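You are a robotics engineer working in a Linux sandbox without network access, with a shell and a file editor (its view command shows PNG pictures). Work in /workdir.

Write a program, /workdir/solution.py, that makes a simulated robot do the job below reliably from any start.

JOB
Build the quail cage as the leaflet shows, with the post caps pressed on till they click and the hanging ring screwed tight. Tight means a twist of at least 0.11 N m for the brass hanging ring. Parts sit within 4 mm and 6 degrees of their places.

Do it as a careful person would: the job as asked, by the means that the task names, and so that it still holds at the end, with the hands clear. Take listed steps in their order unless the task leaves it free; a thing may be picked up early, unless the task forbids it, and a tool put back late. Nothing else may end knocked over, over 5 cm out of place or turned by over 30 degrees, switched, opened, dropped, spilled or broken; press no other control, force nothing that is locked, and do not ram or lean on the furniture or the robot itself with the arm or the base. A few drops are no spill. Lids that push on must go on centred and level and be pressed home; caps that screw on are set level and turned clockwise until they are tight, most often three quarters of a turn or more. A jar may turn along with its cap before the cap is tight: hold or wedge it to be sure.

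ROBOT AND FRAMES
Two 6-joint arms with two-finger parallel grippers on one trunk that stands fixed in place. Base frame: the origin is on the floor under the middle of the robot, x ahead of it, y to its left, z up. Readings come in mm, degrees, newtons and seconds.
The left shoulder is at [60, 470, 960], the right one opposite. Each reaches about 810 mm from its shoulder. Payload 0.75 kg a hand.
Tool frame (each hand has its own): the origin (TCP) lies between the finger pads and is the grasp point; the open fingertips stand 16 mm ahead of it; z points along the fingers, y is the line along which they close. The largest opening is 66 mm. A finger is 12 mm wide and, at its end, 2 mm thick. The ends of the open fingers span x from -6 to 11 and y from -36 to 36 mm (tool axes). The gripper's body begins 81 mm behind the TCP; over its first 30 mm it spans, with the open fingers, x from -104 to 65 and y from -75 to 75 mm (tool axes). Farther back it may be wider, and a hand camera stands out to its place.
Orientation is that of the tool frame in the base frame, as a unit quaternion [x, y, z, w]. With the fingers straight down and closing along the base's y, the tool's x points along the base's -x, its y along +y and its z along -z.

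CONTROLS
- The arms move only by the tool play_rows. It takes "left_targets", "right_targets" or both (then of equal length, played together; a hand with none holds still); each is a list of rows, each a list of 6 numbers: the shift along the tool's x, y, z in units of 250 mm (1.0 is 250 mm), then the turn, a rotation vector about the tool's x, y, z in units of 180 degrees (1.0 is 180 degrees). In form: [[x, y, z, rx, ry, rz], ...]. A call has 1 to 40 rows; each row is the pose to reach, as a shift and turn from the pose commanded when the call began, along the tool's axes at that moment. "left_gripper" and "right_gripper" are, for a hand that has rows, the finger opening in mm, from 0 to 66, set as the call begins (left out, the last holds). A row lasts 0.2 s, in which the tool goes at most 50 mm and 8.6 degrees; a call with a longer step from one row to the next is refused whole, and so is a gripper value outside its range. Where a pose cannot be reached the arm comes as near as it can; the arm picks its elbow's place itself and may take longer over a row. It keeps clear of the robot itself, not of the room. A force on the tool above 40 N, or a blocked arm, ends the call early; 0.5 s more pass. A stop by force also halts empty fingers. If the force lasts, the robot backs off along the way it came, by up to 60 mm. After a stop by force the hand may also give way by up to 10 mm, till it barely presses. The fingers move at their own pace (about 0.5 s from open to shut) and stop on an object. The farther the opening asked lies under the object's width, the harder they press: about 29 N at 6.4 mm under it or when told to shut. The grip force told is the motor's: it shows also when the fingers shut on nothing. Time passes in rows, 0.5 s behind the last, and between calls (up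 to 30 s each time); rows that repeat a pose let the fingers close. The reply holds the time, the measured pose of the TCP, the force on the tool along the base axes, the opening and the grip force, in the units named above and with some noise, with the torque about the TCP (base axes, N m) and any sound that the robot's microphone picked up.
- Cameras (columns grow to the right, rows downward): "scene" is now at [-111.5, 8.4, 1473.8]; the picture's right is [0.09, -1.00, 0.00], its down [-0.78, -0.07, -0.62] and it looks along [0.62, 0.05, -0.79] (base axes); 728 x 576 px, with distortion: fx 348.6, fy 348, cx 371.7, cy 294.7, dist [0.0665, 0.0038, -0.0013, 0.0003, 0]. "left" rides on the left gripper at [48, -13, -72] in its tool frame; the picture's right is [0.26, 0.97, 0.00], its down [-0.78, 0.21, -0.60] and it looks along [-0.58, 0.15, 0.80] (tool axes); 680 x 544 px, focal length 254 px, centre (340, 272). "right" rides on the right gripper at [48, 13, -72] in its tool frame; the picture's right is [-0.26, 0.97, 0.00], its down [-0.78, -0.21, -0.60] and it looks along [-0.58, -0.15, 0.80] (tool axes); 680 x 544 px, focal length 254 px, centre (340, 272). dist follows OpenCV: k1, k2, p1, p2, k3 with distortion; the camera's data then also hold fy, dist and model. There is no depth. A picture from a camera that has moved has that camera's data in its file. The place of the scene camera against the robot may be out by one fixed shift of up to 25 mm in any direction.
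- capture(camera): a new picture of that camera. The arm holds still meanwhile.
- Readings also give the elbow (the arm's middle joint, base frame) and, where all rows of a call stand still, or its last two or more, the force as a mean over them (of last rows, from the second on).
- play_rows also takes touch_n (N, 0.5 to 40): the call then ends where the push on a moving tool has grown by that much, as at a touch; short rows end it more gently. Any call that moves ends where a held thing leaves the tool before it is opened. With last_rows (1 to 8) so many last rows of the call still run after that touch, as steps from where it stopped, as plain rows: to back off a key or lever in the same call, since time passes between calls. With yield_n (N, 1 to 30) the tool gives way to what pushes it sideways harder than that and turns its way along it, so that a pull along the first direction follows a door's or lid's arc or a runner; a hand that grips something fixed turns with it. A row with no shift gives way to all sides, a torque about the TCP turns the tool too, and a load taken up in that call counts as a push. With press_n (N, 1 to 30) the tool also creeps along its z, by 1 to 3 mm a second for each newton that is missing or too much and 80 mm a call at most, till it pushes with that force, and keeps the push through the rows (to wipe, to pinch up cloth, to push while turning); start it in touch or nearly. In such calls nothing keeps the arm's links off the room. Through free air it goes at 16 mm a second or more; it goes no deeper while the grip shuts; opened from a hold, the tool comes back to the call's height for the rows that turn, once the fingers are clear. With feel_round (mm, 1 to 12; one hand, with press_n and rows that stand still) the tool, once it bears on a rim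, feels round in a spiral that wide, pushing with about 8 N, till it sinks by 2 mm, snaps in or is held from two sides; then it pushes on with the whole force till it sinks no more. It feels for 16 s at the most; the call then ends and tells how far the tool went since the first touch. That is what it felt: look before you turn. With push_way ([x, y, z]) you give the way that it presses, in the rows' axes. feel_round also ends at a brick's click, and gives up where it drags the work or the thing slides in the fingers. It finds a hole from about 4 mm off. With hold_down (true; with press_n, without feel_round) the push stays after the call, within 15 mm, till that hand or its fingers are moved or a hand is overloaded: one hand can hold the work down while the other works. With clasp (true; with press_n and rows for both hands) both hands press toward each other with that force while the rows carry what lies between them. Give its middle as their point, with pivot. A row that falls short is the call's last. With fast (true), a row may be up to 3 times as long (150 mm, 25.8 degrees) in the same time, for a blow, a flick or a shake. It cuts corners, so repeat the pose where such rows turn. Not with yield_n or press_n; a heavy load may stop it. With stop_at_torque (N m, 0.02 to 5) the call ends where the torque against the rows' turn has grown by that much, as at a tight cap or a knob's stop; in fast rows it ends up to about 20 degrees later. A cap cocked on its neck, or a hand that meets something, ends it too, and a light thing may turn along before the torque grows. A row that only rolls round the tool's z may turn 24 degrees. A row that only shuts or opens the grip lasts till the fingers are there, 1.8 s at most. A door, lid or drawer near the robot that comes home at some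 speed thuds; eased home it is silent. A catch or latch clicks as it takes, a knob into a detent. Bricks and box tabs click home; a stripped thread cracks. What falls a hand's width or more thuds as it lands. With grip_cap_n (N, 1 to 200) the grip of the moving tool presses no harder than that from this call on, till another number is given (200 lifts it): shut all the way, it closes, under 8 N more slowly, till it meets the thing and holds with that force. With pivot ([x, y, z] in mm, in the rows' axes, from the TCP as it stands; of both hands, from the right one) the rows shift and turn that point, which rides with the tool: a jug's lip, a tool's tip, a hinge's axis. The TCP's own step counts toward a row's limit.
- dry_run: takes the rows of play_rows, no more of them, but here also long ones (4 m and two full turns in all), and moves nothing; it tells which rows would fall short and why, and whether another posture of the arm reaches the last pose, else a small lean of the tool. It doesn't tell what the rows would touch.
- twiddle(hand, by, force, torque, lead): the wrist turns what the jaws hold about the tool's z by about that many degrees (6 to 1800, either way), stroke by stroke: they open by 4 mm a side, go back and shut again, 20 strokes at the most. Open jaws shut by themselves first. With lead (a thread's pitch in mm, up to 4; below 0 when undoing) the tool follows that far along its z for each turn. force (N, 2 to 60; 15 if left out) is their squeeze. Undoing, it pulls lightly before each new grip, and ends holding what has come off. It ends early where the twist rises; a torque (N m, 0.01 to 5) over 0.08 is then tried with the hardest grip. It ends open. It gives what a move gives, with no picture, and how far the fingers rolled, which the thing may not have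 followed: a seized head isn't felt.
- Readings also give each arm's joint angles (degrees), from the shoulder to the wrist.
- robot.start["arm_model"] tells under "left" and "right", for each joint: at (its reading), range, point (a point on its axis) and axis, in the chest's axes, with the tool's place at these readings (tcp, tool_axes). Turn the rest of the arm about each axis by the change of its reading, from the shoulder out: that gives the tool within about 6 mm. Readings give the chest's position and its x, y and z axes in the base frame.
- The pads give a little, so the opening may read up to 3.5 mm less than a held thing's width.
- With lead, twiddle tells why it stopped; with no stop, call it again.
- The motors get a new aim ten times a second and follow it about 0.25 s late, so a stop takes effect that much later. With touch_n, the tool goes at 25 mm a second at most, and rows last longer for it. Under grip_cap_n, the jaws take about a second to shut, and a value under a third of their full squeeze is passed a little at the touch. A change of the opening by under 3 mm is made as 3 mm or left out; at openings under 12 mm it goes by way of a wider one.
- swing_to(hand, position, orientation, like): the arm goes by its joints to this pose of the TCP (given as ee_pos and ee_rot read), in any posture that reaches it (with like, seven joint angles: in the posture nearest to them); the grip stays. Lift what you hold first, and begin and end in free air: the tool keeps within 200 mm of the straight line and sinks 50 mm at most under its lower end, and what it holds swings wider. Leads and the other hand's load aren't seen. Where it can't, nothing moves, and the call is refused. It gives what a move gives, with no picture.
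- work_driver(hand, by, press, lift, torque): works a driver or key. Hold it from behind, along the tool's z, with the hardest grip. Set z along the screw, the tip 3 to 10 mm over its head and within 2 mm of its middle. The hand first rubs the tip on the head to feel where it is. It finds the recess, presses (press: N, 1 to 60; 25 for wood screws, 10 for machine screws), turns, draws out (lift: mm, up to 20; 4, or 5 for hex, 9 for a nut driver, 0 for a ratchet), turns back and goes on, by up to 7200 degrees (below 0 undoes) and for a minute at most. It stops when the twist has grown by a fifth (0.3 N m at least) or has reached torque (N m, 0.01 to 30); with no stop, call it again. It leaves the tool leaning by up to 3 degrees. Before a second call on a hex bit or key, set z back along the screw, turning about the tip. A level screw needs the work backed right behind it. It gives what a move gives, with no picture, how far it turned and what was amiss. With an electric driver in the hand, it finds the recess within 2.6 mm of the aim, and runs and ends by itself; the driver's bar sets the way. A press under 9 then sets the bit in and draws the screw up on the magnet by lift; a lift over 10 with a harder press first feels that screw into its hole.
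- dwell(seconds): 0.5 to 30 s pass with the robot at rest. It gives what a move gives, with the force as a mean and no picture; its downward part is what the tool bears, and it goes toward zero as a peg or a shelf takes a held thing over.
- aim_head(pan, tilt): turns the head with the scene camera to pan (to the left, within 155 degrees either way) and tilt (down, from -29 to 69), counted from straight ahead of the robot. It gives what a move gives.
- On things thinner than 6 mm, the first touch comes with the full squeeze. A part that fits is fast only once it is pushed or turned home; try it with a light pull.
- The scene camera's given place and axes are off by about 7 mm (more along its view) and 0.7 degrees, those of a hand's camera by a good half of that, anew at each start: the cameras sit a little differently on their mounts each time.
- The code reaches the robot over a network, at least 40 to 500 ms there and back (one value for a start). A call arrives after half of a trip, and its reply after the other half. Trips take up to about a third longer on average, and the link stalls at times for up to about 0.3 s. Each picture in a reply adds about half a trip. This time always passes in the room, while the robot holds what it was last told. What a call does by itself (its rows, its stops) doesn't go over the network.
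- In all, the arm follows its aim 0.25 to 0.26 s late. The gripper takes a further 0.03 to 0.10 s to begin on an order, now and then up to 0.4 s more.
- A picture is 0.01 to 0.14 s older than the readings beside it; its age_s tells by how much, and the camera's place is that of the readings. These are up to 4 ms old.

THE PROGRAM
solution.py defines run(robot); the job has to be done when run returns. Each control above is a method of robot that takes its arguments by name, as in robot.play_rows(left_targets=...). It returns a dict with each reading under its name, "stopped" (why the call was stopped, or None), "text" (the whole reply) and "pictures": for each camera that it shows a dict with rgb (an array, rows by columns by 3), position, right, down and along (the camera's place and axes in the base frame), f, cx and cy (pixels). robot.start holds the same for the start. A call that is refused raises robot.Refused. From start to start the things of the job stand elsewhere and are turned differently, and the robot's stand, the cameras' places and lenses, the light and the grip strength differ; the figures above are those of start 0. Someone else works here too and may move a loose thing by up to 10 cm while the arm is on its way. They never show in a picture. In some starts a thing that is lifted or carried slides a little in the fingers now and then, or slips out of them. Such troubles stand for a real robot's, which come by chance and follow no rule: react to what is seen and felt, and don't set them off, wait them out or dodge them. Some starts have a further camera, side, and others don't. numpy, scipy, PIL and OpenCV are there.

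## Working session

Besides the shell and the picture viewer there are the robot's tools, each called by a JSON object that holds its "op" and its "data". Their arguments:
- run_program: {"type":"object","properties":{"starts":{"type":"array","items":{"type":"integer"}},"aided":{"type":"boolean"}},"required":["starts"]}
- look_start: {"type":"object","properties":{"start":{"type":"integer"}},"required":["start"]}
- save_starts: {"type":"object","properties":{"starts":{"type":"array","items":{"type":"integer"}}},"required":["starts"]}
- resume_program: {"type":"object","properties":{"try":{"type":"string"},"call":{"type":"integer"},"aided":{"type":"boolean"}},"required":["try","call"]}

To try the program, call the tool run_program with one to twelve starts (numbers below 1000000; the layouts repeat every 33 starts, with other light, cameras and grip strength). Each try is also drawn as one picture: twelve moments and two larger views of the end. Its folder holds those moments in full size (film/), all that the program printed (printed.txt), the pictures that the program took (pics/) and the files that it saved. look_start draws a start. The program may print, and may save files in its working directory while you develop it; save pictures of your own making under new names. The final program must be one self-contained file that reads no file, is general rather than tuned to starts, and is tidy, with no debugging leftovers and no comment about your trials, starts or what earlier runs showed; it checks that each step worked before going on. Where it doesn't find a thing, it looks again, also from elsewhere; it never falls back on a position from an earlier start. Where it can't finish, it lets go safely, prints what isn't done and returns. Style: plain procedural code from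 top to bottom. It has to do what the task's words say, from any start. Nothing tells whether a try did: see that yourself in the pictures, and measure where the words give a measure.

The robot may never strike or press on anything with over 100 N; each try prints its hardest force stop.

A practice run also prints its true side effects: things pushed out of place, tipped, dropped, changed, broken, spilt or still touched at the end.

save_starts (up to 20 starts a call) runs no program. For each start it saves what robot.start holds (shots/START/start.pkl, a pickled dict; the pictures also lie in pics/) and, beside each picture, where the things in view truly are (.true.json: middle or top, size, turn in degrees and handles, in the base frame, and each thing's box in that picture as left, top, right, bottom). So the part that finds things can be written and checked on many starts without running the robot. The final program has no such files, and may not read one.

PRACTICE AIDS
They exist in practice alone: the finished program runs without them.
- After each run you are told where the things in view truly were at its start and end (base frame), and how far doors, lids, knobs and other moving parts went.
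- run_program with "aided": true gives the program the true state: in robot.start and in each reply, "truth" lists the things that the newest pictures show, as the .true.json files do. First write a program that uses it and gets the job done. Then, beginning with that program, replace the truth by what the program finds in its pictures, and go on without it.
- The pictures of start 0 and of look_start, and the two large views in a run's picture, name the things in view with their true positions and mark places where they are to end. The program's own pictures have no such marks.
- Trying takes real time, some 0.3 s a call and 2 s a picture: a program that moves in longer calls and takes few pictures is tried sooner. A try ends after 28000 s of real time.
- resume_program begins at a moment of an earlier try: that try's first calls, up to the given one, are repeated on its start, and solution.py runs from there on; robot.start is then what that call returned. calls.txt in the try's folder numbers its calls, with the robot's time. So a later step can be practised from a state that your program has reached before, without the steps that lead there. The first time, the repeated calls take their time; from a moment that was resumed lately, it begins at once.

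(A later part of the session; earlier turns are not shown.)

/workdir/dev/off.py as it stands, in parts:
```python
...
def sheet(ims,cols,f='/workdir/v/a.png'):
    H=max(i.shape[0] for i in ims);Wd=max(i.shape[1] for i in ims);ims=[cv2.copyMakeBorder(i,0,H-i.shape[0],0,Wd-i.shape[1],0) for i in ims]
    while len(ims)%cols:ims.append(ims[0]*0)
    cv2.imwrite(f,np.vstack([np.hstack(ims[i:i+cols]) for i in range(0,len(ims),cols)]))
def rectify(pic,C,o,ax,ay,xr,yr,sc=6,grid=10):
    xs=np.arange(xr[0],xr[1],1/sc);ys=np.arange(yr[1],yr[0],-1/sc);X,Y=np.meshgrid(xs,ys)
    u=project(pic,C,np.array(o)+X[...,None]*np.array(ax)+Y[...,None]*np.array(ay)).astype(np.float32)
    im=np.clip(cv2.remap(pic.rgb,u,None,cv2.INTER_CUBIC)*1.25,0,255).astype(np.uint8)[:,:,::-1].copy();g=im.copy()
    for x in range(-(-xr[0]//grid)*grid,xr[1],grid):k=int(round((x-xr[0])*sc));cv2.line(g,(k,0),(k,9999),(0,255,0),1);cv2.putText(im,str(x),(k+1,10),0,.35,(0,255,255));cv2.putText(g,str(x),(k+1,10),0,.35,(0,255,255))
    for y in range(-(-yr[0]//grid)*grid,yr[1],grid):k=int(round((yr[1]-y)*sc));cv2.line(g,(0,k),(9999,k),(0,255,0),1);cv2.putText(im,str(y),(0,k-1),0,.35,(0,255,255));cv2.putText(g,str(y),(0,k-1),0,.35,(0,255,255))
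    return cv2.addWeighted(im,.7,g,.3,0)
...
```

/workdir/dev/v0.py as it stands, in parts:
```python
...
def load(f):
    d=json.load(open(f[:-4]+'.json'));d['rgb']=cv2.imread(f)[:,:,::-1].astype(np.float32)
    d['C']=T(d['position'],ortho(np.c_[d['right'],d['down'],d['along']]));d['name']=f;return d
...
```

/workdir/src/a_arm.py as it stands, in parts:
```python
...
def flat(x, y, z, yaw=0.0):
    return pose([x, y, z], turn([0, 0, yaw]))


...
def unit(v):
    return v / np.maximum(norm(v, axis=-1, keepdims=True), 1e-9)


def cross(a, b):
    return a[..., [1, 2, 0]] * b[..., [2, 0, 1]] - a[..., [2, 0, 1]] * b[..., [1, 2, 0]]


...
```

```bash
cd /workdir; cat dev/off.py dev/m9.py dev/dog.py dev/base0.py show.py
```

```text
# offline helpers on top of the real core
import sys,glob,json,pickle,os,time
os.environ['OMP_NUM_THREADS']='1'
for f in sorted(glob.glob('/workdir/src/*.py')): exec(compile(open(f).read(),f,'exec'))
np.set_printoptions(precision=2,suppress=True,linewidth=200)
def loadpic(f):
    d=json.load(open(f[:-4]+'.json'));d['rgb']=cv2.imread(f)[:,:,::-1].copy();return d
def truth(st):
    T={}
    for f in sorted(glob.glob(f'/workdir/shots/{st}/pics/*.true.json')):
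        for t in json.load(open(f))['things']:T[t['name'],tuple(t['centre'])]=t
    return list(T.values())
def overlay(pic,names=None,sc=1):
    im=cv2.resize(np.clip(pic.rgb,0,255).astype(np.uint8)[:,:,::-1],None,fx=sc,fy=sc,interpolation=cv2.INTER_CUBIC);C=where(pic.eye);w=solids();b=arm_balls_seen(pic.camera)
    for n in names or [n for n in W.bodies if W.bodies[n].kind]:
        v=visible_edges(pic,C,n,where(n),w,b)
        if not len(v.u):continue
        o,c=edge_offsets(pic,v,1.)
        for p,ok in zip(v.u,(c>0)&(abs(o)<1)):cv2.circle(im,tuple(int(a) for a in np.rint((p+.5)*sc-.5)),1 if sc>1 else 0,(0,255,0) if ok else (255,0,255),-1)
    cs=cv2.findContours(cv2.resize(pic.hidden.astype(np.uint8),None,fx=sc,fy=sc),cv2.RETR_LIST,cv2.CHAIN_APPROX_NONE)[0];cv2.drawContours(im,cs,-1,(0,255,255),1)
    return im
def sheet(ims,cols,f='/workdir/v/a.png'):
    H=max(i.shape[0] for i in ims);Wd=max(i.shape[1] for i in ims);ims=[cv2.copyMakeBorder(i,0,H-i.shape[0],0,Wd-i.shape[1],0) for i in ims]
    while len(ims)%cols:ims.append(ims[0]*0)
    cv2.imwrite(f,np.vstack([np.hstack(ims[i:i+cols]) for i in range(0,len(ims),cols)]))
def rectify(pic,C,o,ax,ay,xr,yr,sc=6,grid=10):
    xs=np.arange(xr[0],xr[1],1/sc);ys=np.arange(yr[1],yr[0],-1/sc);X,Y=np.meshgrid(xs,ys)
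    u=project(pic,C,np.array(o)+X[...,None]*np.array(ax)+Y[...,None]*np.array(ay)).astype(np.float32)
    im=np.clip(cv2.remap(pic.rgb,u,None,cv2.INTER_CUBIC)*1.25,0,255).astype(np.uint8)[:,:,::-1].copy();g=im.copy()
    for x in range(-(-xr[0]//grid)*grid,xr[1],grid):k=int(round((x-xr[0])*sc));cv2.line(g,(k,0),(k,9999),(0,255,0),1);cv2.putText(im,str(x),(k+1,10),0,.35,(0,255,255));cv2.putText(g,str(x),(k+1,10),0,.35,(0,255,255))
    for y in range(-(-yr[0]//grid)*grid,yr[1],grid):k=int(round((yr[1]-y)*sc));cv2.line(g,(0,k),(9999,k),(0,255,0),1);cv2.putText(im,str(y),(0,k-1),0,.35,(0,255,255));cv2.putText(g,str(y),(0,k-1),0,.35,(0,255,255))
    return cv2.addWeighted(im,.7,g,.3,0)
def from_truth(st):
    begin(SimpleNamespace(start=pickle.load(open(f'/workdir/shots/{st}/start.pkl','rb'))));T=truth(st);k=0;np_=0;nw=0
    g=[t for t in T if 'gate' in t['name']][0]['centre']
    put('panel rack',None,flat(g[0]+120,g[1],TABLE),[.1,.1,0,0,0,.01],'panel rack');put('post rack',None,flat(g[0]+132.5,g[1]-440,TABLE),[.1,.1,0,0,0,.01],'post rack')
    for t in T:
        n=t['name'];x,y,z=t['centre']
        if 'floor' in n:put('floor',None,flat(x,y,TABLE+30,t['yaw']),[.3,.3,.1,0,0,.3],'floor')
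        elif 'roof' in n:put('roof',None,flat(x,y,TABLE,t['yaw']),[.3,.3,.1,0,0,.3],'roof')
        elif 'corner' in n:put(f'post {np_}',None,flat(x,y,739+TENON),[.3,.3,.1,.2,.2,1],'post');np_+=1
        elif 'wall' in n:put(f'wall {nw}',None,flat(x,y,739,90),[.3,.3,.1,0,.3,.3],'wall');nw+=1
        elif 'gate' in n or 'door' in n:put(n.split()[-1],None,flat(x,y,739,90),[.3,.3,.1,0,.3,.3],n.split()[-1])
        elif 'cup' in n or 'dish' in n:m='dish' if 'dish' in n else n.split()[0];put(m,None,flat(x,y,TABLE),[.3,.3,0,0,0,0],m)
    return T
def feed(f,opening=66):
    h=f.split('_')[-1][:-4];d=loadpic(f);q=backward(h,camera_pose(d)@inv(W.arm[h].mounts[0]));note_joints(h,q);W.arm[h].opening=opening
    o=OTHER[h];W.arm[o].q=np.array([-30,-30,100,0,90,0.])
    return develop(h,d)
exec(open('/workdir/dev/off.py').read())
from_truth(0)
for h in HANDS:
    q=np.array([20,10,90,30,60,-40.]);print(backward(h,forward(h,q)),forward(h,W.arm[h].q)[:3,3],W.robot.start[h+'_ee_pos'])
fs=sorted(glob.glob('runs/005_start0/pics/*t.png'))[2:];ims=[];keep={}
for rep in range(2):
  for f in fs:
    t=time.time();pic=feed(f);h=pic.camera;r={}
    if rep==0 and f in(fs[0],fs[10],fs[11]):r['f']=fit(pic,h);pic.hidden=finger_mask(pic)
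    for n in ['floor','roof','gate','door','wall 0','post 0','post 1','post 2','post 3']:r[n]=fit(pic,n)
    if rep:
        keep[f[-13:-4].strip('/')]=(pic,where(pic.eye));pic.slopes={};ims.append(overlay(pic));print(f[-13:],'%.2fs'%(time.time()-t),{k:round(float(v),2) for k,v in r.items() if v is not None})
for h in HANDS:print(h,W.x[W.arm[h].offset],W.x[W.arm[h].flex],W.x[W.bodies[h+' eye'].block])
pickle.dump(keep,open('dev/views0.pkl','wb'));sheet([ims[i] for i in(1,4,7,11,15,18)],3)
import threading as _th, os as _os, time as _tm, sys as _sy, faulthandler as _fh
def _dog(limit):
    def bite():
        _tm.sleep(limit); print('WATCHDOG',flush=True); _os._exit(3)
    _th.Thread(target=bite,daemon=True).start()
import numpy as np, cv2, pickle, json
from scipy.spatial.transform import Rotation as Rot
np.set_printoptions(precision=2,suppress=True,linewidth=200)
S={}
CAMP={'left':np.array([48,-13,-72.]),'right':np.array([48,13,-72.])}
CAMR={'left':np.array([[.26,.97,0],[-.78,.21,-.6],[-.58,.15,.8]]).T,'right':np.array([[-.26,.97,0],[-.78,-.21,-.6],[-.58,-.15,.8]]).T}
def T(p,R):
    M=np.eye(4);M[:3,:3]=R;M[:3,3]=p;return M
def pose(r,h): return T(r[h+'_ee_pos'],Rot.from_quat(r[h+'_ee_rot']).as_matrix())
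def init(robot):
    S['robot']=robot;S['r']=robot.start;S['log']=[]
    S['cmd']={h:pose(robot.start,h) for h in('left','right')}
def ori(yaw,tilt,roll=0):
    return Rot.from_euler('ZY',[yaw,180-tilt],degrees=True).as_matrix()@Rot.from_euler('z',roll,degrees=True).as_matrix()
def rows_to(A,B,step=40,ang=7,hold=1):
    D=np.linalg.inv(A)@B; rv=Rot.from_matrix(D[:3,:3]).as_rotvec(degrees=True)
    n=int(max(1,np.ceil(np.linalg.norm(D[:3,3])/step),np.ceil(np.linalg.norm(rv)/ang)))
    return [list(np.r_[D[:3,3]/250,rv/180]*min(1,k/n)) for k in range(1,n+1+hold)]
def note(r,tag=''):
    S['r']=r;S['log'].append((tag,r,{k:v.copy() for k,v in S['cmd'].items()}))
    return r
def go(h,p,R,grip=None,step=40,ang=7,hold=1,**kw):
    B=T(p,R); rows=rows_to(S['cmd'][h],B,step,ang,hold)
    a={h+'_targets':rows}
    if grip is not None:a[h+'_gripper']=grip
    r=S['robot'].play_rows(**a,**kw); S['cmd'][h]=B; note(r,'go')
    M=pose(r,h)
    print('go',h,np.array(p),'err',M[:3,3]-B[:3,3],Rot.from_matrix(M[:3,:3]@B[:3,:3].T).as_rotvec(degrees=True),'F',r[h+'_force'],'q',r[h+'_joint angles'],r['stopped'],list(r['pictures']))
    return r
def snap(c,tag=''):
    return note(S['robot'].capture(camera=c),tag)
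def camgo(h,cp,yaw,tilt,roll=0):
    R=ori(yaw,tilt,roll); go(h,np.array(cp)-R@CAMP[h],R); return snap(h)
def save(): pickle.dump(S['log'],open('log.pkl','wb'))
SG={'left':-1,'right':1}
LO=np.array([-175,-104,2,-175,-105,-175.]);HI=np.array([175,70,178,175,126,175.])
L1=np.hypot(300,60);L2=300.;L3=199.8;A1=np.degrees(np.arctan2(60,300))
def Rr(ax,a): return Rot.from_euler(ax,a,degrees=True).as_matrix()
def fk(h,q):
    s=SG[h];R=Rr('z',s*q[0]);p=np.array([60,-s*470,960.])
    R=R@Rr('y',q[1]);p=p+R@[60,0,300]
    R=R@Rr('y',q[2]-90);p=p+R@[L2,0,0]
    R=R@Rr('x',s*q[3])@Rr('y',q[4])@Rr('x',s*q[5]);p=p+R@[L3,0,0]
    return T(p,R@Rr('y',90))
def ik(h,M):
    s=SG[h];w=M[:3,3]-L3*M[:3,2]-[60,-s*470,960];d=np.linalg.norm(w)
    if d>L1+L2-1 or d<120:return []
    az=np.degrees(np.arctan2(w[1],w[0]));el=np.degrees(np.arcsin(w[2]/d))
    a=np.degrees(np.arccos((L1**2+d*d-L2**2)/(2*L1*d)));b=np.degrees(np.arccos((L2**2+d*d-L1**2)/(2*L2*d)))
    q2=90-el-a-A1;pitch=b-el;q4=pitch+90-q2
    W=(Rr('z',az)@Rr('y',pitch)).T@M[:3,:3]@Rr('y',-90)
    e=Rot.from_matrix(W).as_euler('XYX',degrees=True);o=[]
    for r,p,t in (e,(e[0]+180,-e[1],e[2]+180)):
        q=np.array([s*az,q2,q4,s*r,p,s*t]);q=(q+180)%360-180
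        if (q>LO+2).all() and (q<HI-2).all():o.append(q)
    return o
def joints(h): return np.delete(S['r'][h+'_joint angles'],2)
def note(r,tag=''):
    if 'clock' in r:S['r']=r
    r=dict(r);r.pop('truth',None)
    S['log'].append((tag,{**S['r'],**r},{k:v.copy() for k,v in S['cmd'].items()}))
    return r
def jgo(h,q,grip=None):
    q0=min(ik(h,S['cmd'][h]),key=lambda x:abs(x-joints(h)).sum())
    n=1
    while True:
        Ms=[fk(h,q0+(q-q0)*k/n) for k in range(n+1)]
        Ds=[np.linalg.inv(a)@b for a,b in zip(Ms,Ms[1:])]
        if all(np.linalg.norm(D[:3,3])<45 and Rot.from_matrix(D[:3,:3]).magnitude()<np.radians(8) for D in Ds):break
        n+=1
    Ms=Ms[1:]+[Ms[-1]]
    while Ms:
        c,Ms=Ms[:18],Ms[18:];I=np.linalg.inv(S['cmd'][h])
        rows=[list(np.r_[(I@M)[:3,3]/250,Rot.from_matrix((I@M)[:3,:3]).as_rotvec()/np.pi]) for M in c]
        a={h+'_targets':rows}
        if grip is not None:a[h+'_gripper']=grip
        r=S['robot'].play_rows(**a);S['cmd'][h]=c[-1];note(r,'jgo')
        if r['stopped']:print('STOP',r['stopped'])
    print('jgo',h,S['cmd'][h][:3,3],'qerr',joints(h)-q,'q',q)
def lookq(h,cp,tg,zmin=0,q0=None):
    cp=np.array(cp,float);a=np.array(tg)-cp;a/=np.linalg.norm(a)
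    x=np.cross(a,[0.3,0.9,0.1]);x/=np.linalg.norm(x);B=np.c_[x,np.cross(a,x),a]
    U,_,V=np.linalg.svd(CAMR[h]);C=U@V;best=[]
    if q0 is None:q0=joints(h)
    for ro in range(0,360,10):
        R=B@Rr('z',ro)@C.T;M=T(cp-R@CAMP[h],R)
        pts=np.array([[x,y,z,1] for x in(-104,65) for y in(-75,75) for z in(-81,-130)]+[[0,36,16,1],[0,-36,16,1],[0,0,-200,1]])@M.T
        if pts[:,2].min()<zmin:continue
        for q in ik(h,M):
            if q[4]>10:best.append((abs(q-q0)@[1,1,1,1,1,.5],tuple(q)))
    return np.array(min(best)[1]) if best else None
def look(h,cp,tg,zmin=0):
    q=lookq(h,cp,tg,zmin)
    if q is None: print('no look',h,cp,tg);return
    jgo(h,q);return snap(h,'look')
import cv2,sys,numpy as np
# show.py cols scale files[:x0,y0,x1,y1][@rot]
cols=int(sys.argv[1]);sc=float(sys.argv[2]);ims=[]
for a in sys.argv[3:]:
    rot=a.endswith('@');a=a.rstrip('@')
    f,*c=a.split(':');im=cv2.imread(f)
    if c: x0,y0,x1,y1=map(int,c[0].split(','));im=im[y0:y1,x0:x1]
    if rot: im=im[::-1,::-1]
    im=cv2.resize(im,None,fx=sc,fy=sc,interpolation=cv2.INTER_CUBIC if sc>1 else cv2.INTER_AREA)
    cv2.putText(im,f.split('/')[-1][:-4],(3,14),0,.5,(0,0,255),1);ims.append(im)
H=max(i.shape[0] for i in ims);W=max(i.shape[1] for i in ims)
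ims=[cv2.copyMakeBorder(i,0,H-i.shape[0],0,W-i.shape[1],0) for i in ims]
while len(ims)%cols: ims.append(ims[0]*0)
cv2.imwrite('/workdir/v/a.png',np.vstack([np.hstack(ims[i:i+cols]) for i in range(0,len(ims),cols)]))
```

View /workdir/start0/pics/000_scene.png

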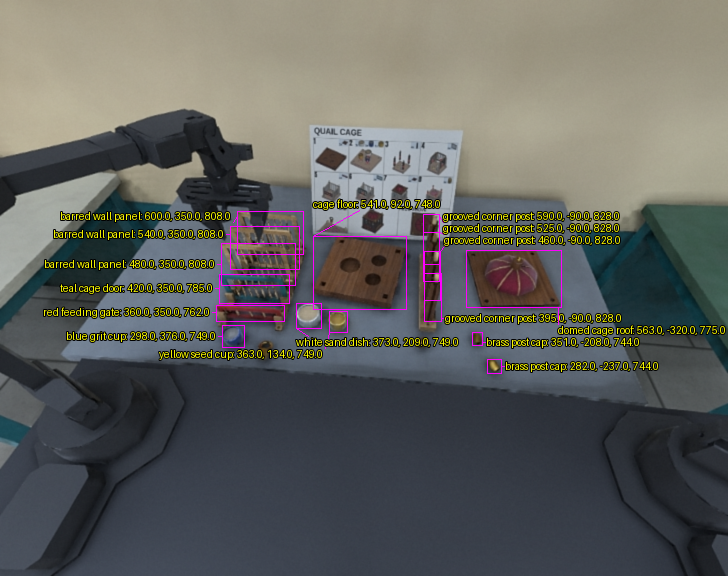

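```bash
cd /workdir; ls runs/005_start0/pics/*.png | tr '\n' ' ' | sed 's#runs/005_start0/pics/##g'; echo; ls runs/004_start0/pics/*.png | sed 's#.*/##' | tr '\n' ' '; python3 -c "
import json
for t in json.load(open('shots/0/pics/000_scene.true.json'))['things']: print({k:v for k,v in t.items() if k!='box'})
"
```

```text
000_left.png 000_right.png 000_scene.png 002_left.png 004_left.png 007_left.png 009_left.png 012_left.png 014_left.png 016_left.png 019_left.png 021_left.png 023_left.png 027_right.png 029_right.png 032_right.png 034_right.png 037_right.png 039_right.png 041_right.png 045_right.png 047_right.png 050_right.png 052_right.png 053_scene.png 
000_left.png 000_right.png 000_scene.png 003_left.png 006_left.png 008_left.png 010_left.png 013_left.png 015_left.png 017_left.png 021_scene.png {'name': 'cage floor', 'centre': [541.0, 92.0, 748.0], 'size': [210.0, 210.0, 30.0], 'yaw': -9.0, 'tilt': 0, 'foot_top_z': [733.0, 763.0]}
{'name': 'yellow seed cup', 'centre': [363.0, 134.0, 749.0], 'size': [42.0, 42.0, 32.0], 'yaw': 20.0, 'tilt': 0, 'foot_top_z': [733.0, 765.0]}
{'name': 'blue grit cup', 'centre': [298.0, 376.0, 749.0], 'size': [42.0, 42.0, 32.0], 'yaw': -2.0, 'tilt': 0, 'foot_top_z': [733.0, 765.0]}
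{'name': 'white sand dish', 'centre': [373.0, 209.0, 749.0], 'size': [56.0, 56.0, 32.0], 'yaw': 86.0, 'tilt': 0, 'foot_top_z': [733.0, 765.0]}
{'name': 'grooved corner post', 'centre': [395.0, -90.0, 828.0], 'size': [22.0, 22.0, 177.0], 'yaw': -90.0, 'tilt': 0, 'foot_top_z': [739.0, 916.0]}
{'name': 'grooved corner post', 'centre': [460.0, -90.0, 828.0], 'size': [22.0, 22.0, 177.0], 'yaw': -90.0, 'tilt': 0, 'foot_top_z': [739.0, 916.0]}
{'name': 'grooved corner post', 'centre': [525.0, -90.0, 828.0], 'size': [22.0, 22.0, 177.0], 'yaw': -90.0, 'tilt': 0, 'foot_top_z': [739.0, 916.0]}
{'name': 'grooved corner post', 'centre': [590.0, -90.0, 828.0], 'size': [22.0, 22.0, 177.0], 'yaw': -90.0, 'tilt': 0, 'foot_top_z': [739.0, 916.0]}
{'name': 'red feeding gate', 'centre': [360.0, 350.0, 762.0], 'size': [156.0, 6.0, 46.0], 'yaw': -90.0, 'tilt': 0, 'foot_top_z': [739.0, 785.0]}
{'name': 'teal cage door', 'centre': [420.0, 350.0, 785.0], 'size': [156.0, 6.0, 92.0], 'yaw': -90.0, 'tilt': 0, 'foot_top_z': [739.0, 831.0]}
{'name': 'barred wall panel', 'centre': [480.0, 350.0, 808.0], 'size': [156.0, 6.0, 139.0], 'yaw': -90.0, 'tilt': 0, 'foot_top_z': [739.0, 878.0]}
{'name': 'barred wall panel', 'centre': [540.0, 350.0, 808.0], 'size': [156.0, 6.0, 139.0], 'yaw': -90.0, 'tilt': 0, 'foot_top_z': [739.0, 878.0]}
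{'name': 'barred wall panel', 'centre': [600.0, 350.0, 808.0], 'size': [156.0, 6.0, 139.0], 'yaw': -90.0, 'tilt': 0, 'foot_top_z': [739.0, 878.0]}
{'name': 'domed cage roof', 'centre': [563.0, -320.0, 775.0], 'size': [200.0, 200.0, 84.0], 'yaw': -174.0, 'tilt': 0, 'foot_top_z': [733.0, 817.0]}
{'name': 'brass post cap', 'centre': [351.0, -208.0, 744.0], 'size': [22.0, 22.0, 31.0], 'yaw': -170.0, 'tilt': 86, 'foot_top_z': [732.0, 756.0]}
{'name': 'brass post cap', 'centre': [282.0, -237.0, 744.0], 'size': [22.0, 22.0, 31.0], 'yaw': -149.0, 'tilt': 86, 'foot_top_z': [732.0, 756.0]}
```

```bash
cd /workdir; P=runs/005_start0/pics; python3 show.py 3 0.9 $P/004_left.png $P/012_left.png $P/016_left.png $P/021_left.png $P/029_right.png $P/037_right.png $P/039_right.png $P/041_right.png $P/047_right.png
```

```text
(no output)
```

View /workdir/v/a.png

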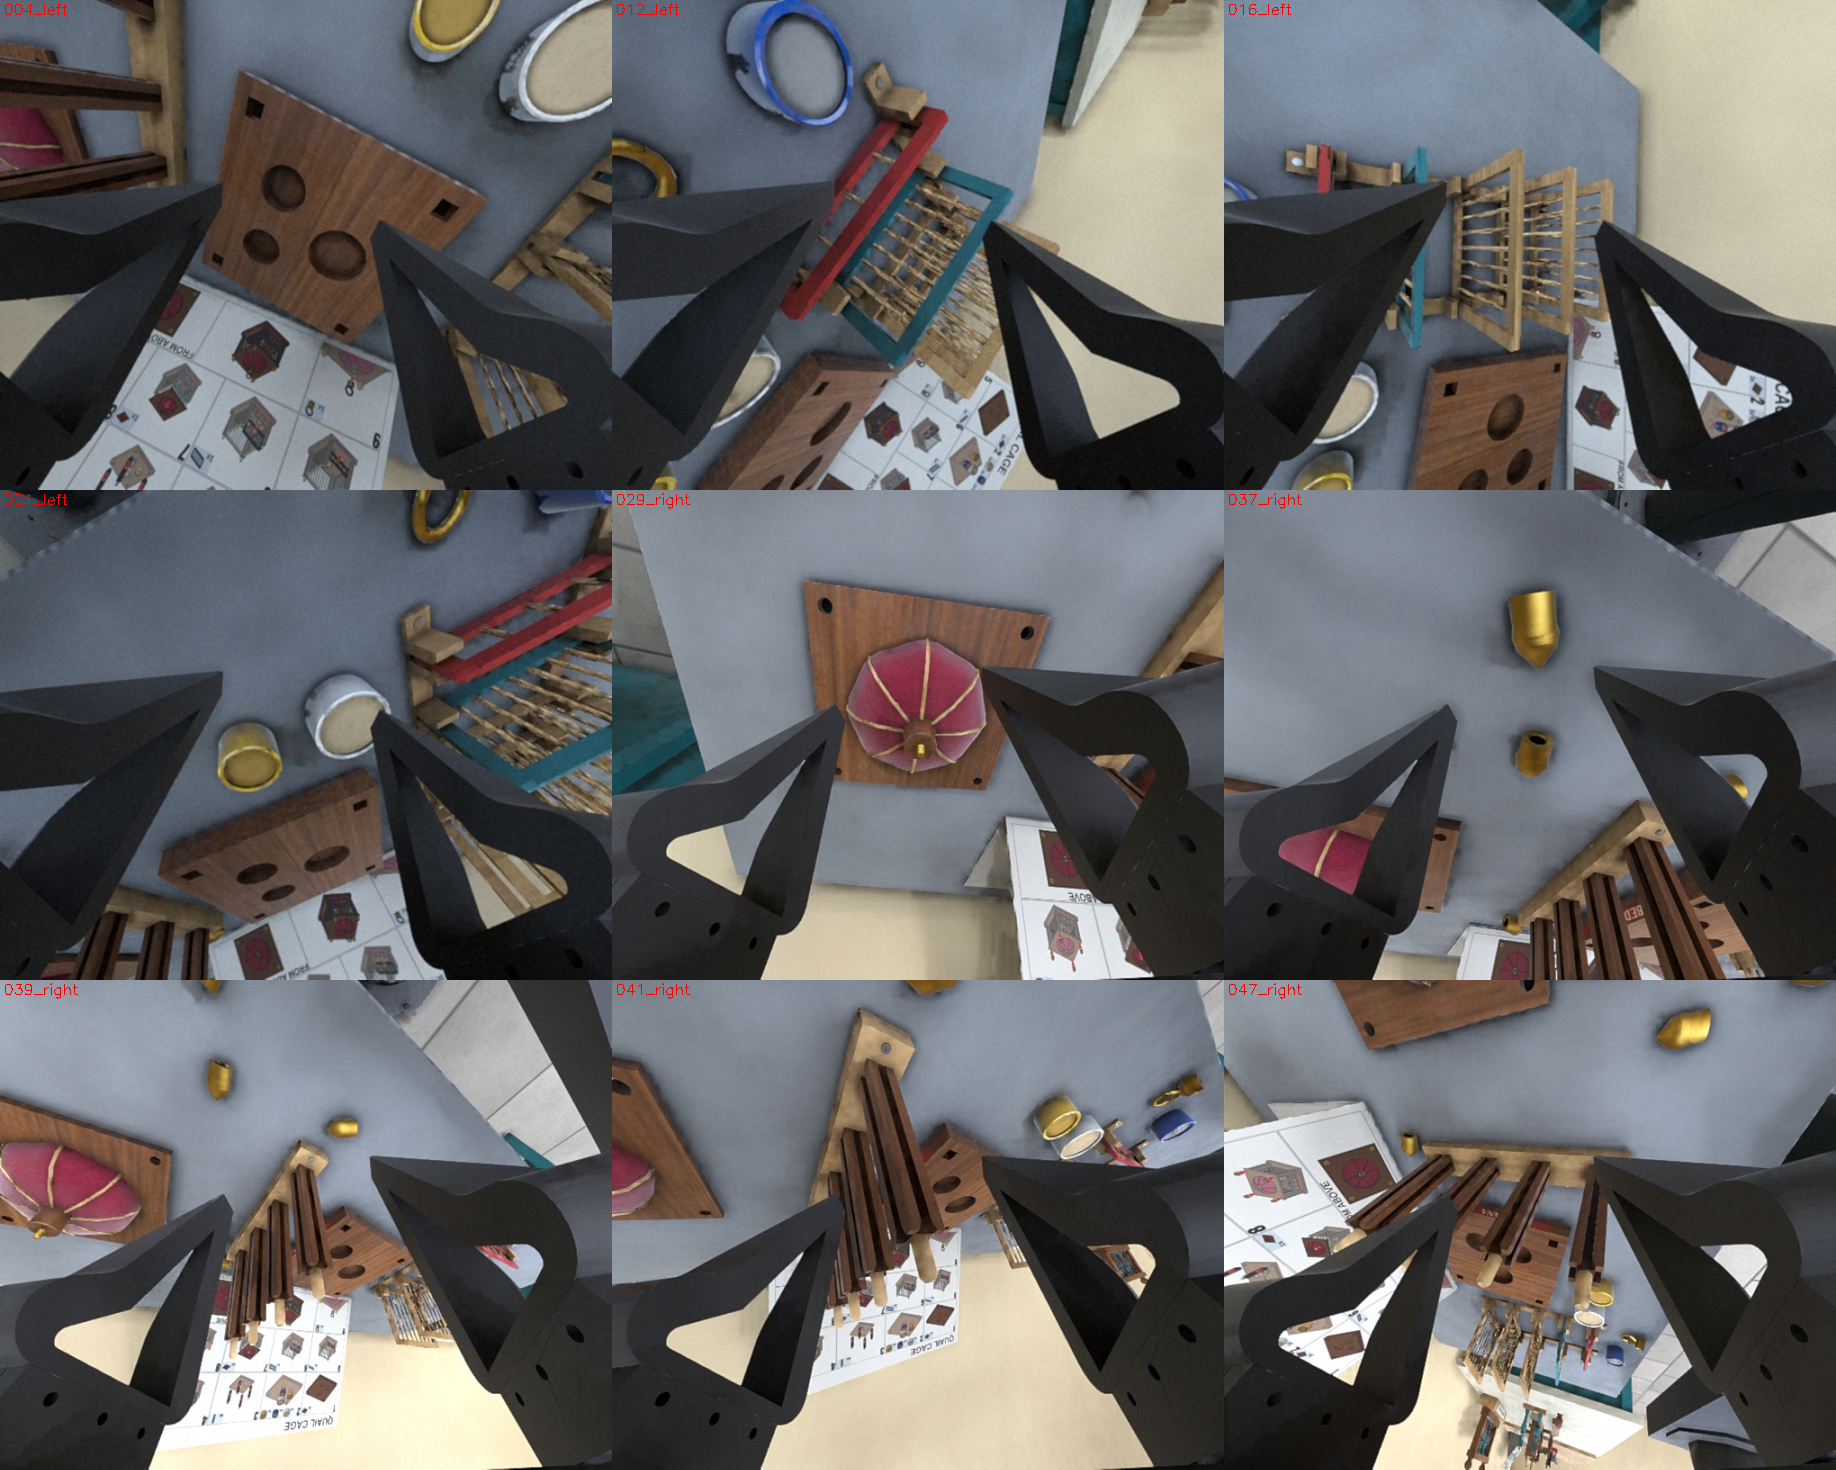

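```bash
cd /workdir; cat > dev/r1.py <<'E'
exec(open('/workdir/dev/off.py').read())
V=pickle.load(open('dev/views0.pkl','rb'));print(list(V))
X,Y,Z=np.eye(3)
ims=[]
# floor top
F=flat(541,92,763,-9)
for k in ('004_left','007_left'):
    ims.append(rectify(*V[k],F[:3,3],F[:3,0],F[:3,1],(-110,110),(-110,110),sc=3))
F=flat(563,-320,741,-174)
ims.append(rectify(*V['029_right'],F[:3,3],F[:3,0],F[:3,1],(-110,110),(-110,110),sc=3))
# panel rack top view
for k in ('012_left','021_left','016_left'):
    ims.append(rectify(*V[k],[420,350,739],X,Y,(-110,110),(-110,110),sc=3))
sheet(ims,3)
E
python3 dev/r1.py
```

```text
['002_left', '004_left', '007_left', '009_left', '012_left', '014_left', '016_left', '019_left', '021_left', '023_left', '027_right', '029_right', '032_right', '034_right', '037_right', '039_right', '041_right', '045_right', '047_right', '050_right', '052_right']
```

View /workdir/v/a.png

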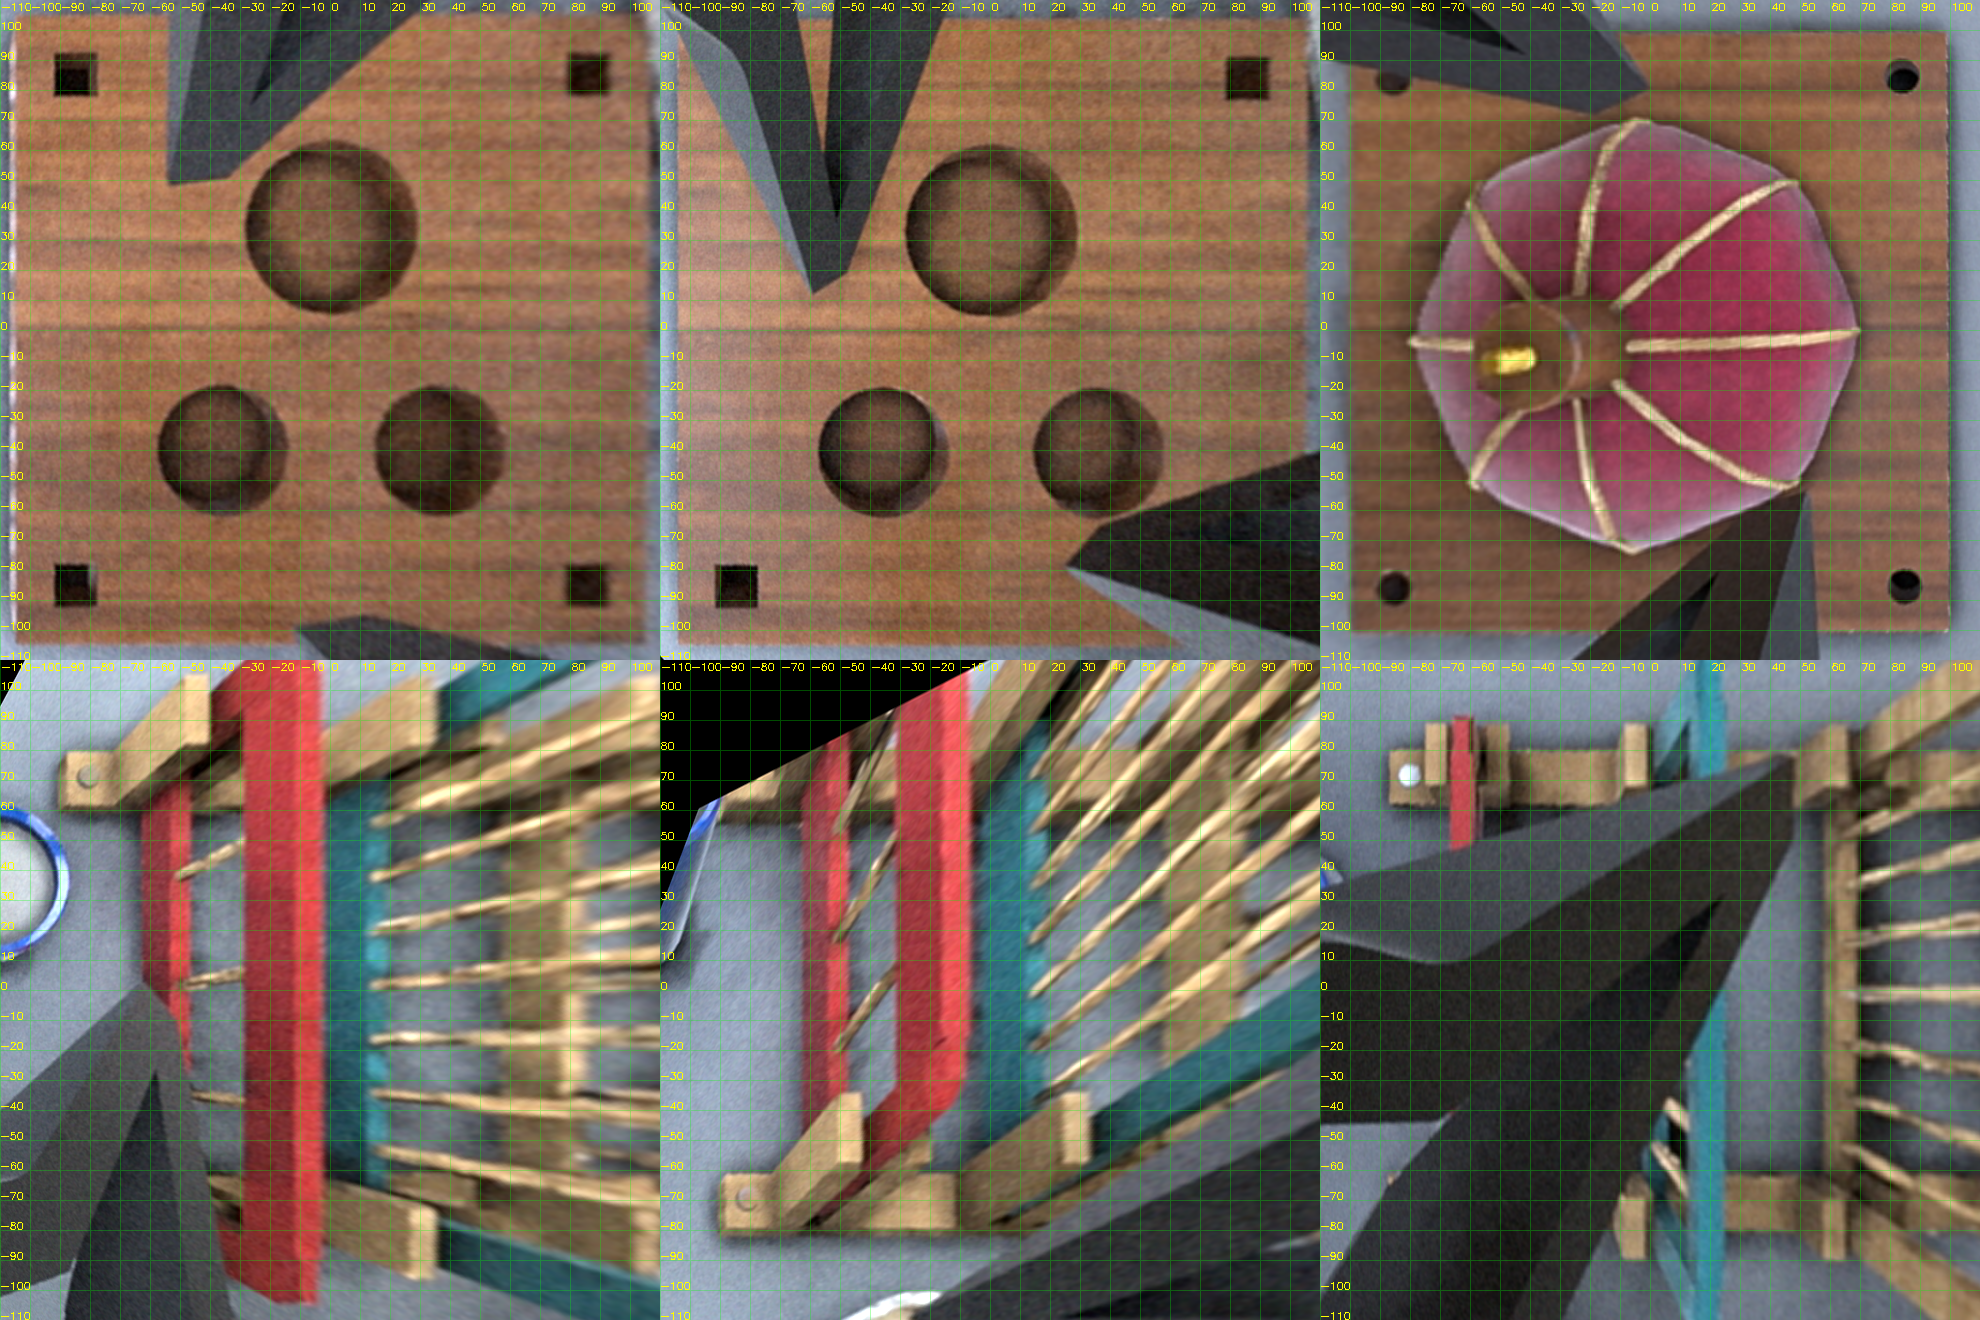

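```bash
cd /workdir; cat > dev/r1.py <<'E'
exec(open('/workdir/dev/off.py').read())
V=pickle.load(open('dev/views0.pkl','rb'))
X,Y,Z=np.eye(3)
for k,(p,C) in V.items():print(k,C[:3,3],C[:3,2])
def side(k,o,xr,yr,sc,g=5):
    C=V[k][1];d=np.array(o)-C[:3,3];d[2]=0;d=unit(d);return rectify(*V[k],o,cross(d,Z),Z,xr,yr,sc=sc,grid=g)
ims=[]
ims.append(rectify(*V['041_right'],[384,-90,900],-Y,Z,(-30,30),(-35,25),sc=10,grid=5))
ims.append(side('041_right',[395,-90,900],(-30,30),(-35,25),10))
ims.append(rectify(*V['045_right'],[395,-101,900],X,Z,(-30,30),(-35,25),sc=10,grid=5))
ims.append(side('027_right',[563,-320,733],(-50,50),(0,100),6,10))
ims.append(side('032_right',[563,-320,733],(-50,50),(0,100),6,10))
F=flat(282,-237,744,-149)
ims.append(rectify(*V['037_right'],F[:3,3],F[:3,0],F[:3,1],(-25,25),(-25,25),sc=12,grid=5))
sheet(ims,3)
E
python3 dev/r1.py
```

```text
002_left [ 437.7   149.96 1047.95] [ 0.31 -0.18 -0.93]
004_left [422.27 121.25 955.2 ] [ 0.54 -0.12 -0.83]
007_left [475.33 110.69 917.75] [ 0.35 -0.11 -0.93]
009_left [401.4  124.26 863.42] [ 0.62 -0.15 -0.77]
012_left [254.29 331.4  876.47] [ 0.87  0.12 -0.47]
014_left [270.52 351.54 995.54] [ 0.77  0.01 -0.63]
016_left [ 379.85  352.96 1021.65] [ 0.61  0.   -0.79]
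019_left [280.51 254.43 990.06] [ 0.7   0.37 -0.61]
021_left [260.95 184.5  878.67] [ 0.64 -0.04 -0.76]
023_left [ 298.86  251.15 1039.27] [ 0.58  0.35 -0.73]
027_right [ 418.17 -400.9  1054.92] [ 0.45  0.24 -0.86]
029_right [ 468.39 -350.26  952.62] [ 0.49  0.15 -0.86]
032_right [ 419.32 -329.83  873.98] [ 0.83  0.05 -0.56]
034_right [ 302.39 -260.37  992.51] [ 0.09  0.12 -0.99]
037_right [ 263.12 -245.52  854.87] [ 0.53  0.22 -0.82]
039_right [ 260.16 -198.39  990.17] [ 0.59  0.46 -0.66]
041_right [ 298.88 -158.56  934.49] [ 0.74  0.55 -0.39]
045_right [ 375.29 -114.13 1027.8 ] [ 0.15  0.12 -0.98]
047_right [ 396.52 -218.11  989.93] [ 0.25  0.66 -0.71]
050_right [ 400.17 -242.18  865.91] [ 0.18  0.91 -0.38]
052_right [ 306.34 -257.63 1042.97] [ 0.08  0.11 -0.99]
```

View /workdir/v/a.png

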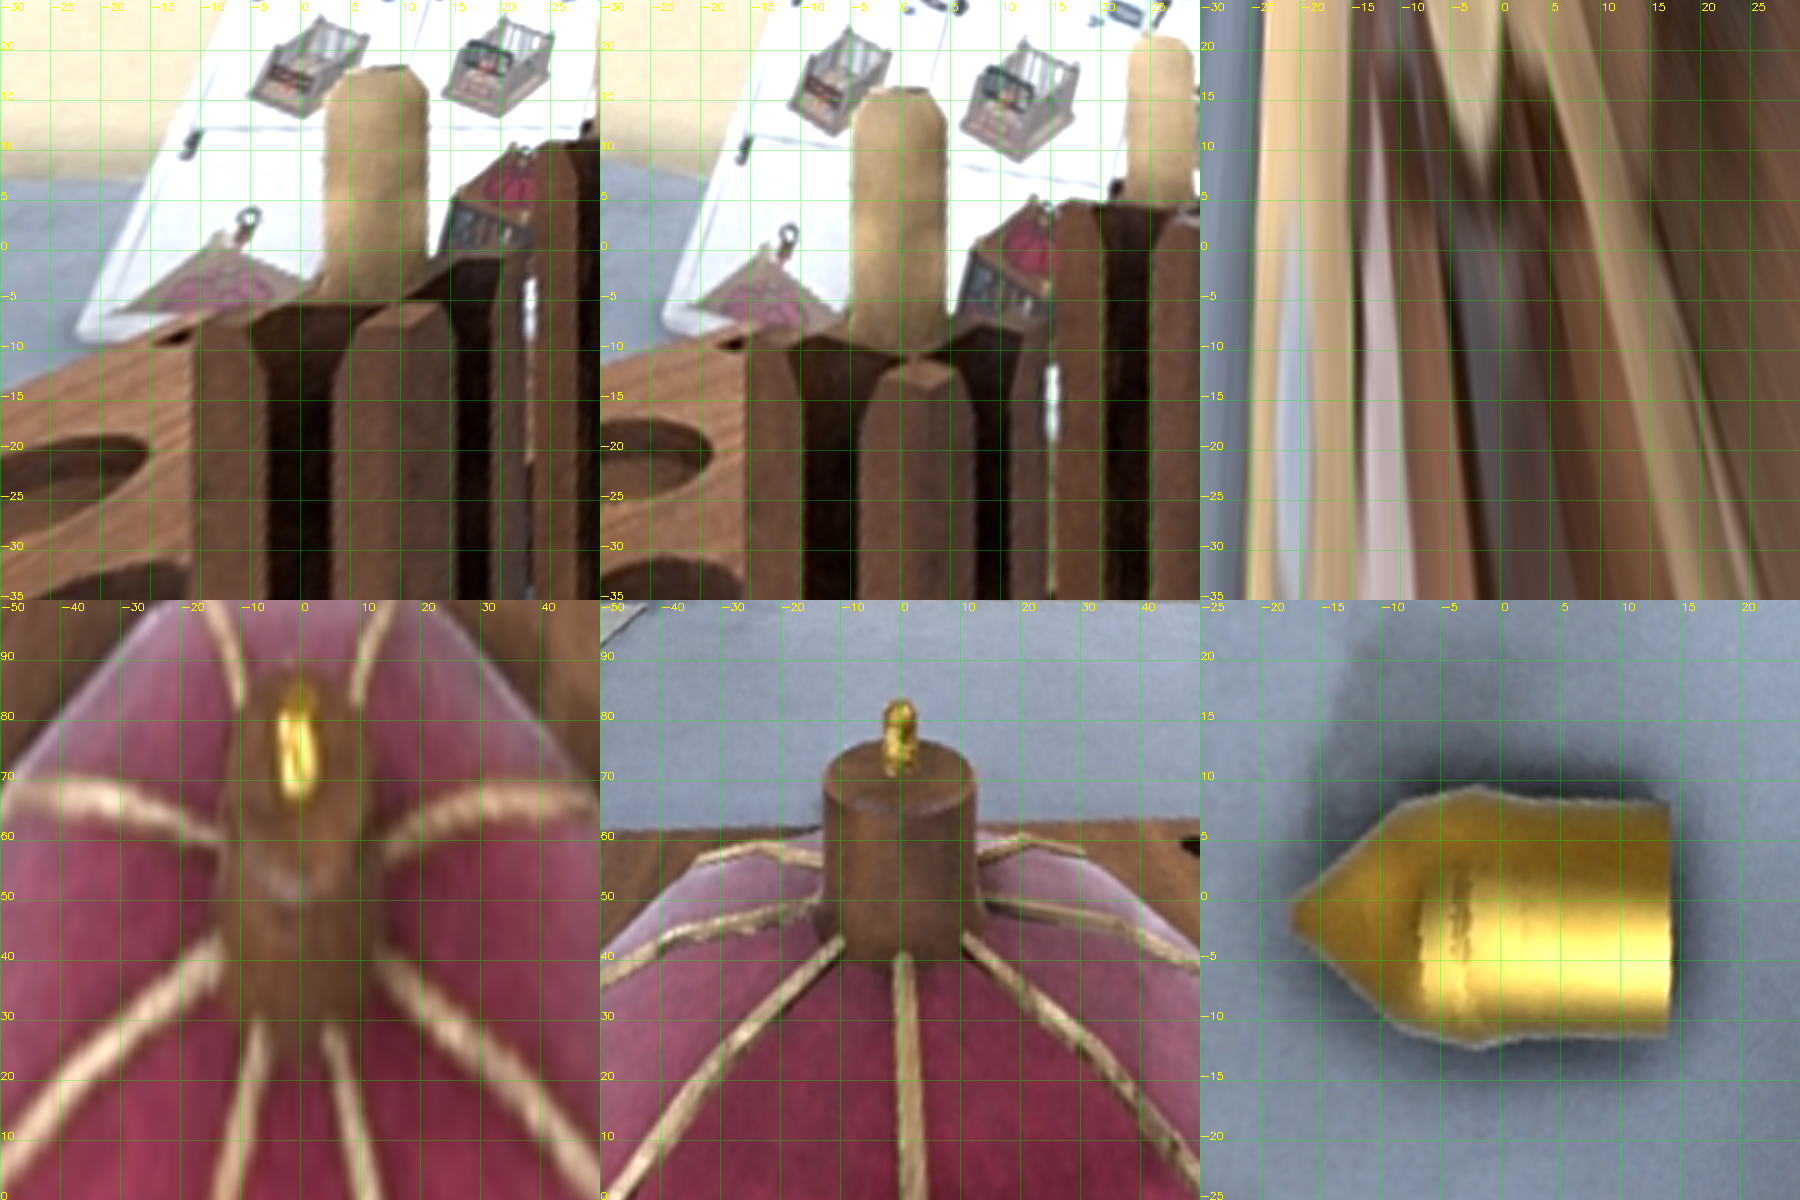

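```bash
cd /workdir; cat > dev/r1.py <<'E'
exec(open('/workdir/dev/off.py').read())
V=pickle.load(open('dev/views0.pkl','rb'))
X,Y,Z=np.eye(3)
def side(k,o,xr,yr,sc,g=5):
    C=V[k][1];d=np.array(o)-C[:3,3];d[2]=0;d=unit(d);return rectify(*V[k],o,cross(d,Z),Z,xr,yr,sc=sc,grid=g)
ims=[]
ims.append(rectify(*V['050_right'],[395,-110,733],X,Z,(-60,90),(-10,60),sc=4,grid=10))
ims.append(rectify(*V['045_right'],[395,-90,753],X,Y,(-60,90),(-35,35),sc=4,grid=10))
ims.append(rectify(*V['021_left'],[360,271,733],X,Z,(-50,100),(-10,60),sc=4,grid=10))
ims.append(rectify(*V['012_left'],[357,350,733],-Y,Z,(-100,50),(-10,60),sc=4,grid=10))
ims.append(rectify(*V['014_left'],[417,350,733],-Y,Z,(-100,50),(40,110),sc=4,grid=10))
ims.append(rectify(*V['019_left'],[477,350,733],-Y,Z,(-50,100),(90,160),sc=4,grid=10))
for k in('021_left','019_left','014_left'):ims.append(rectify(*V[k],[280,280,740],X,Y,(-75,75),(-35,35),sc=4,grid=10))
ims.append(side('021_left',[363,134,733],(-75,75),(-20,50),4,10))
ims.append(side('012_left',[298,376,733],(-75,75),(-20,50),4,10))
ims.append(side('032_right',[463,-320,733],(-75,75),(-20,50),4,10))
sheet(ims,3)
E
python3 dev/r1.py
```

```text
(no output)
```

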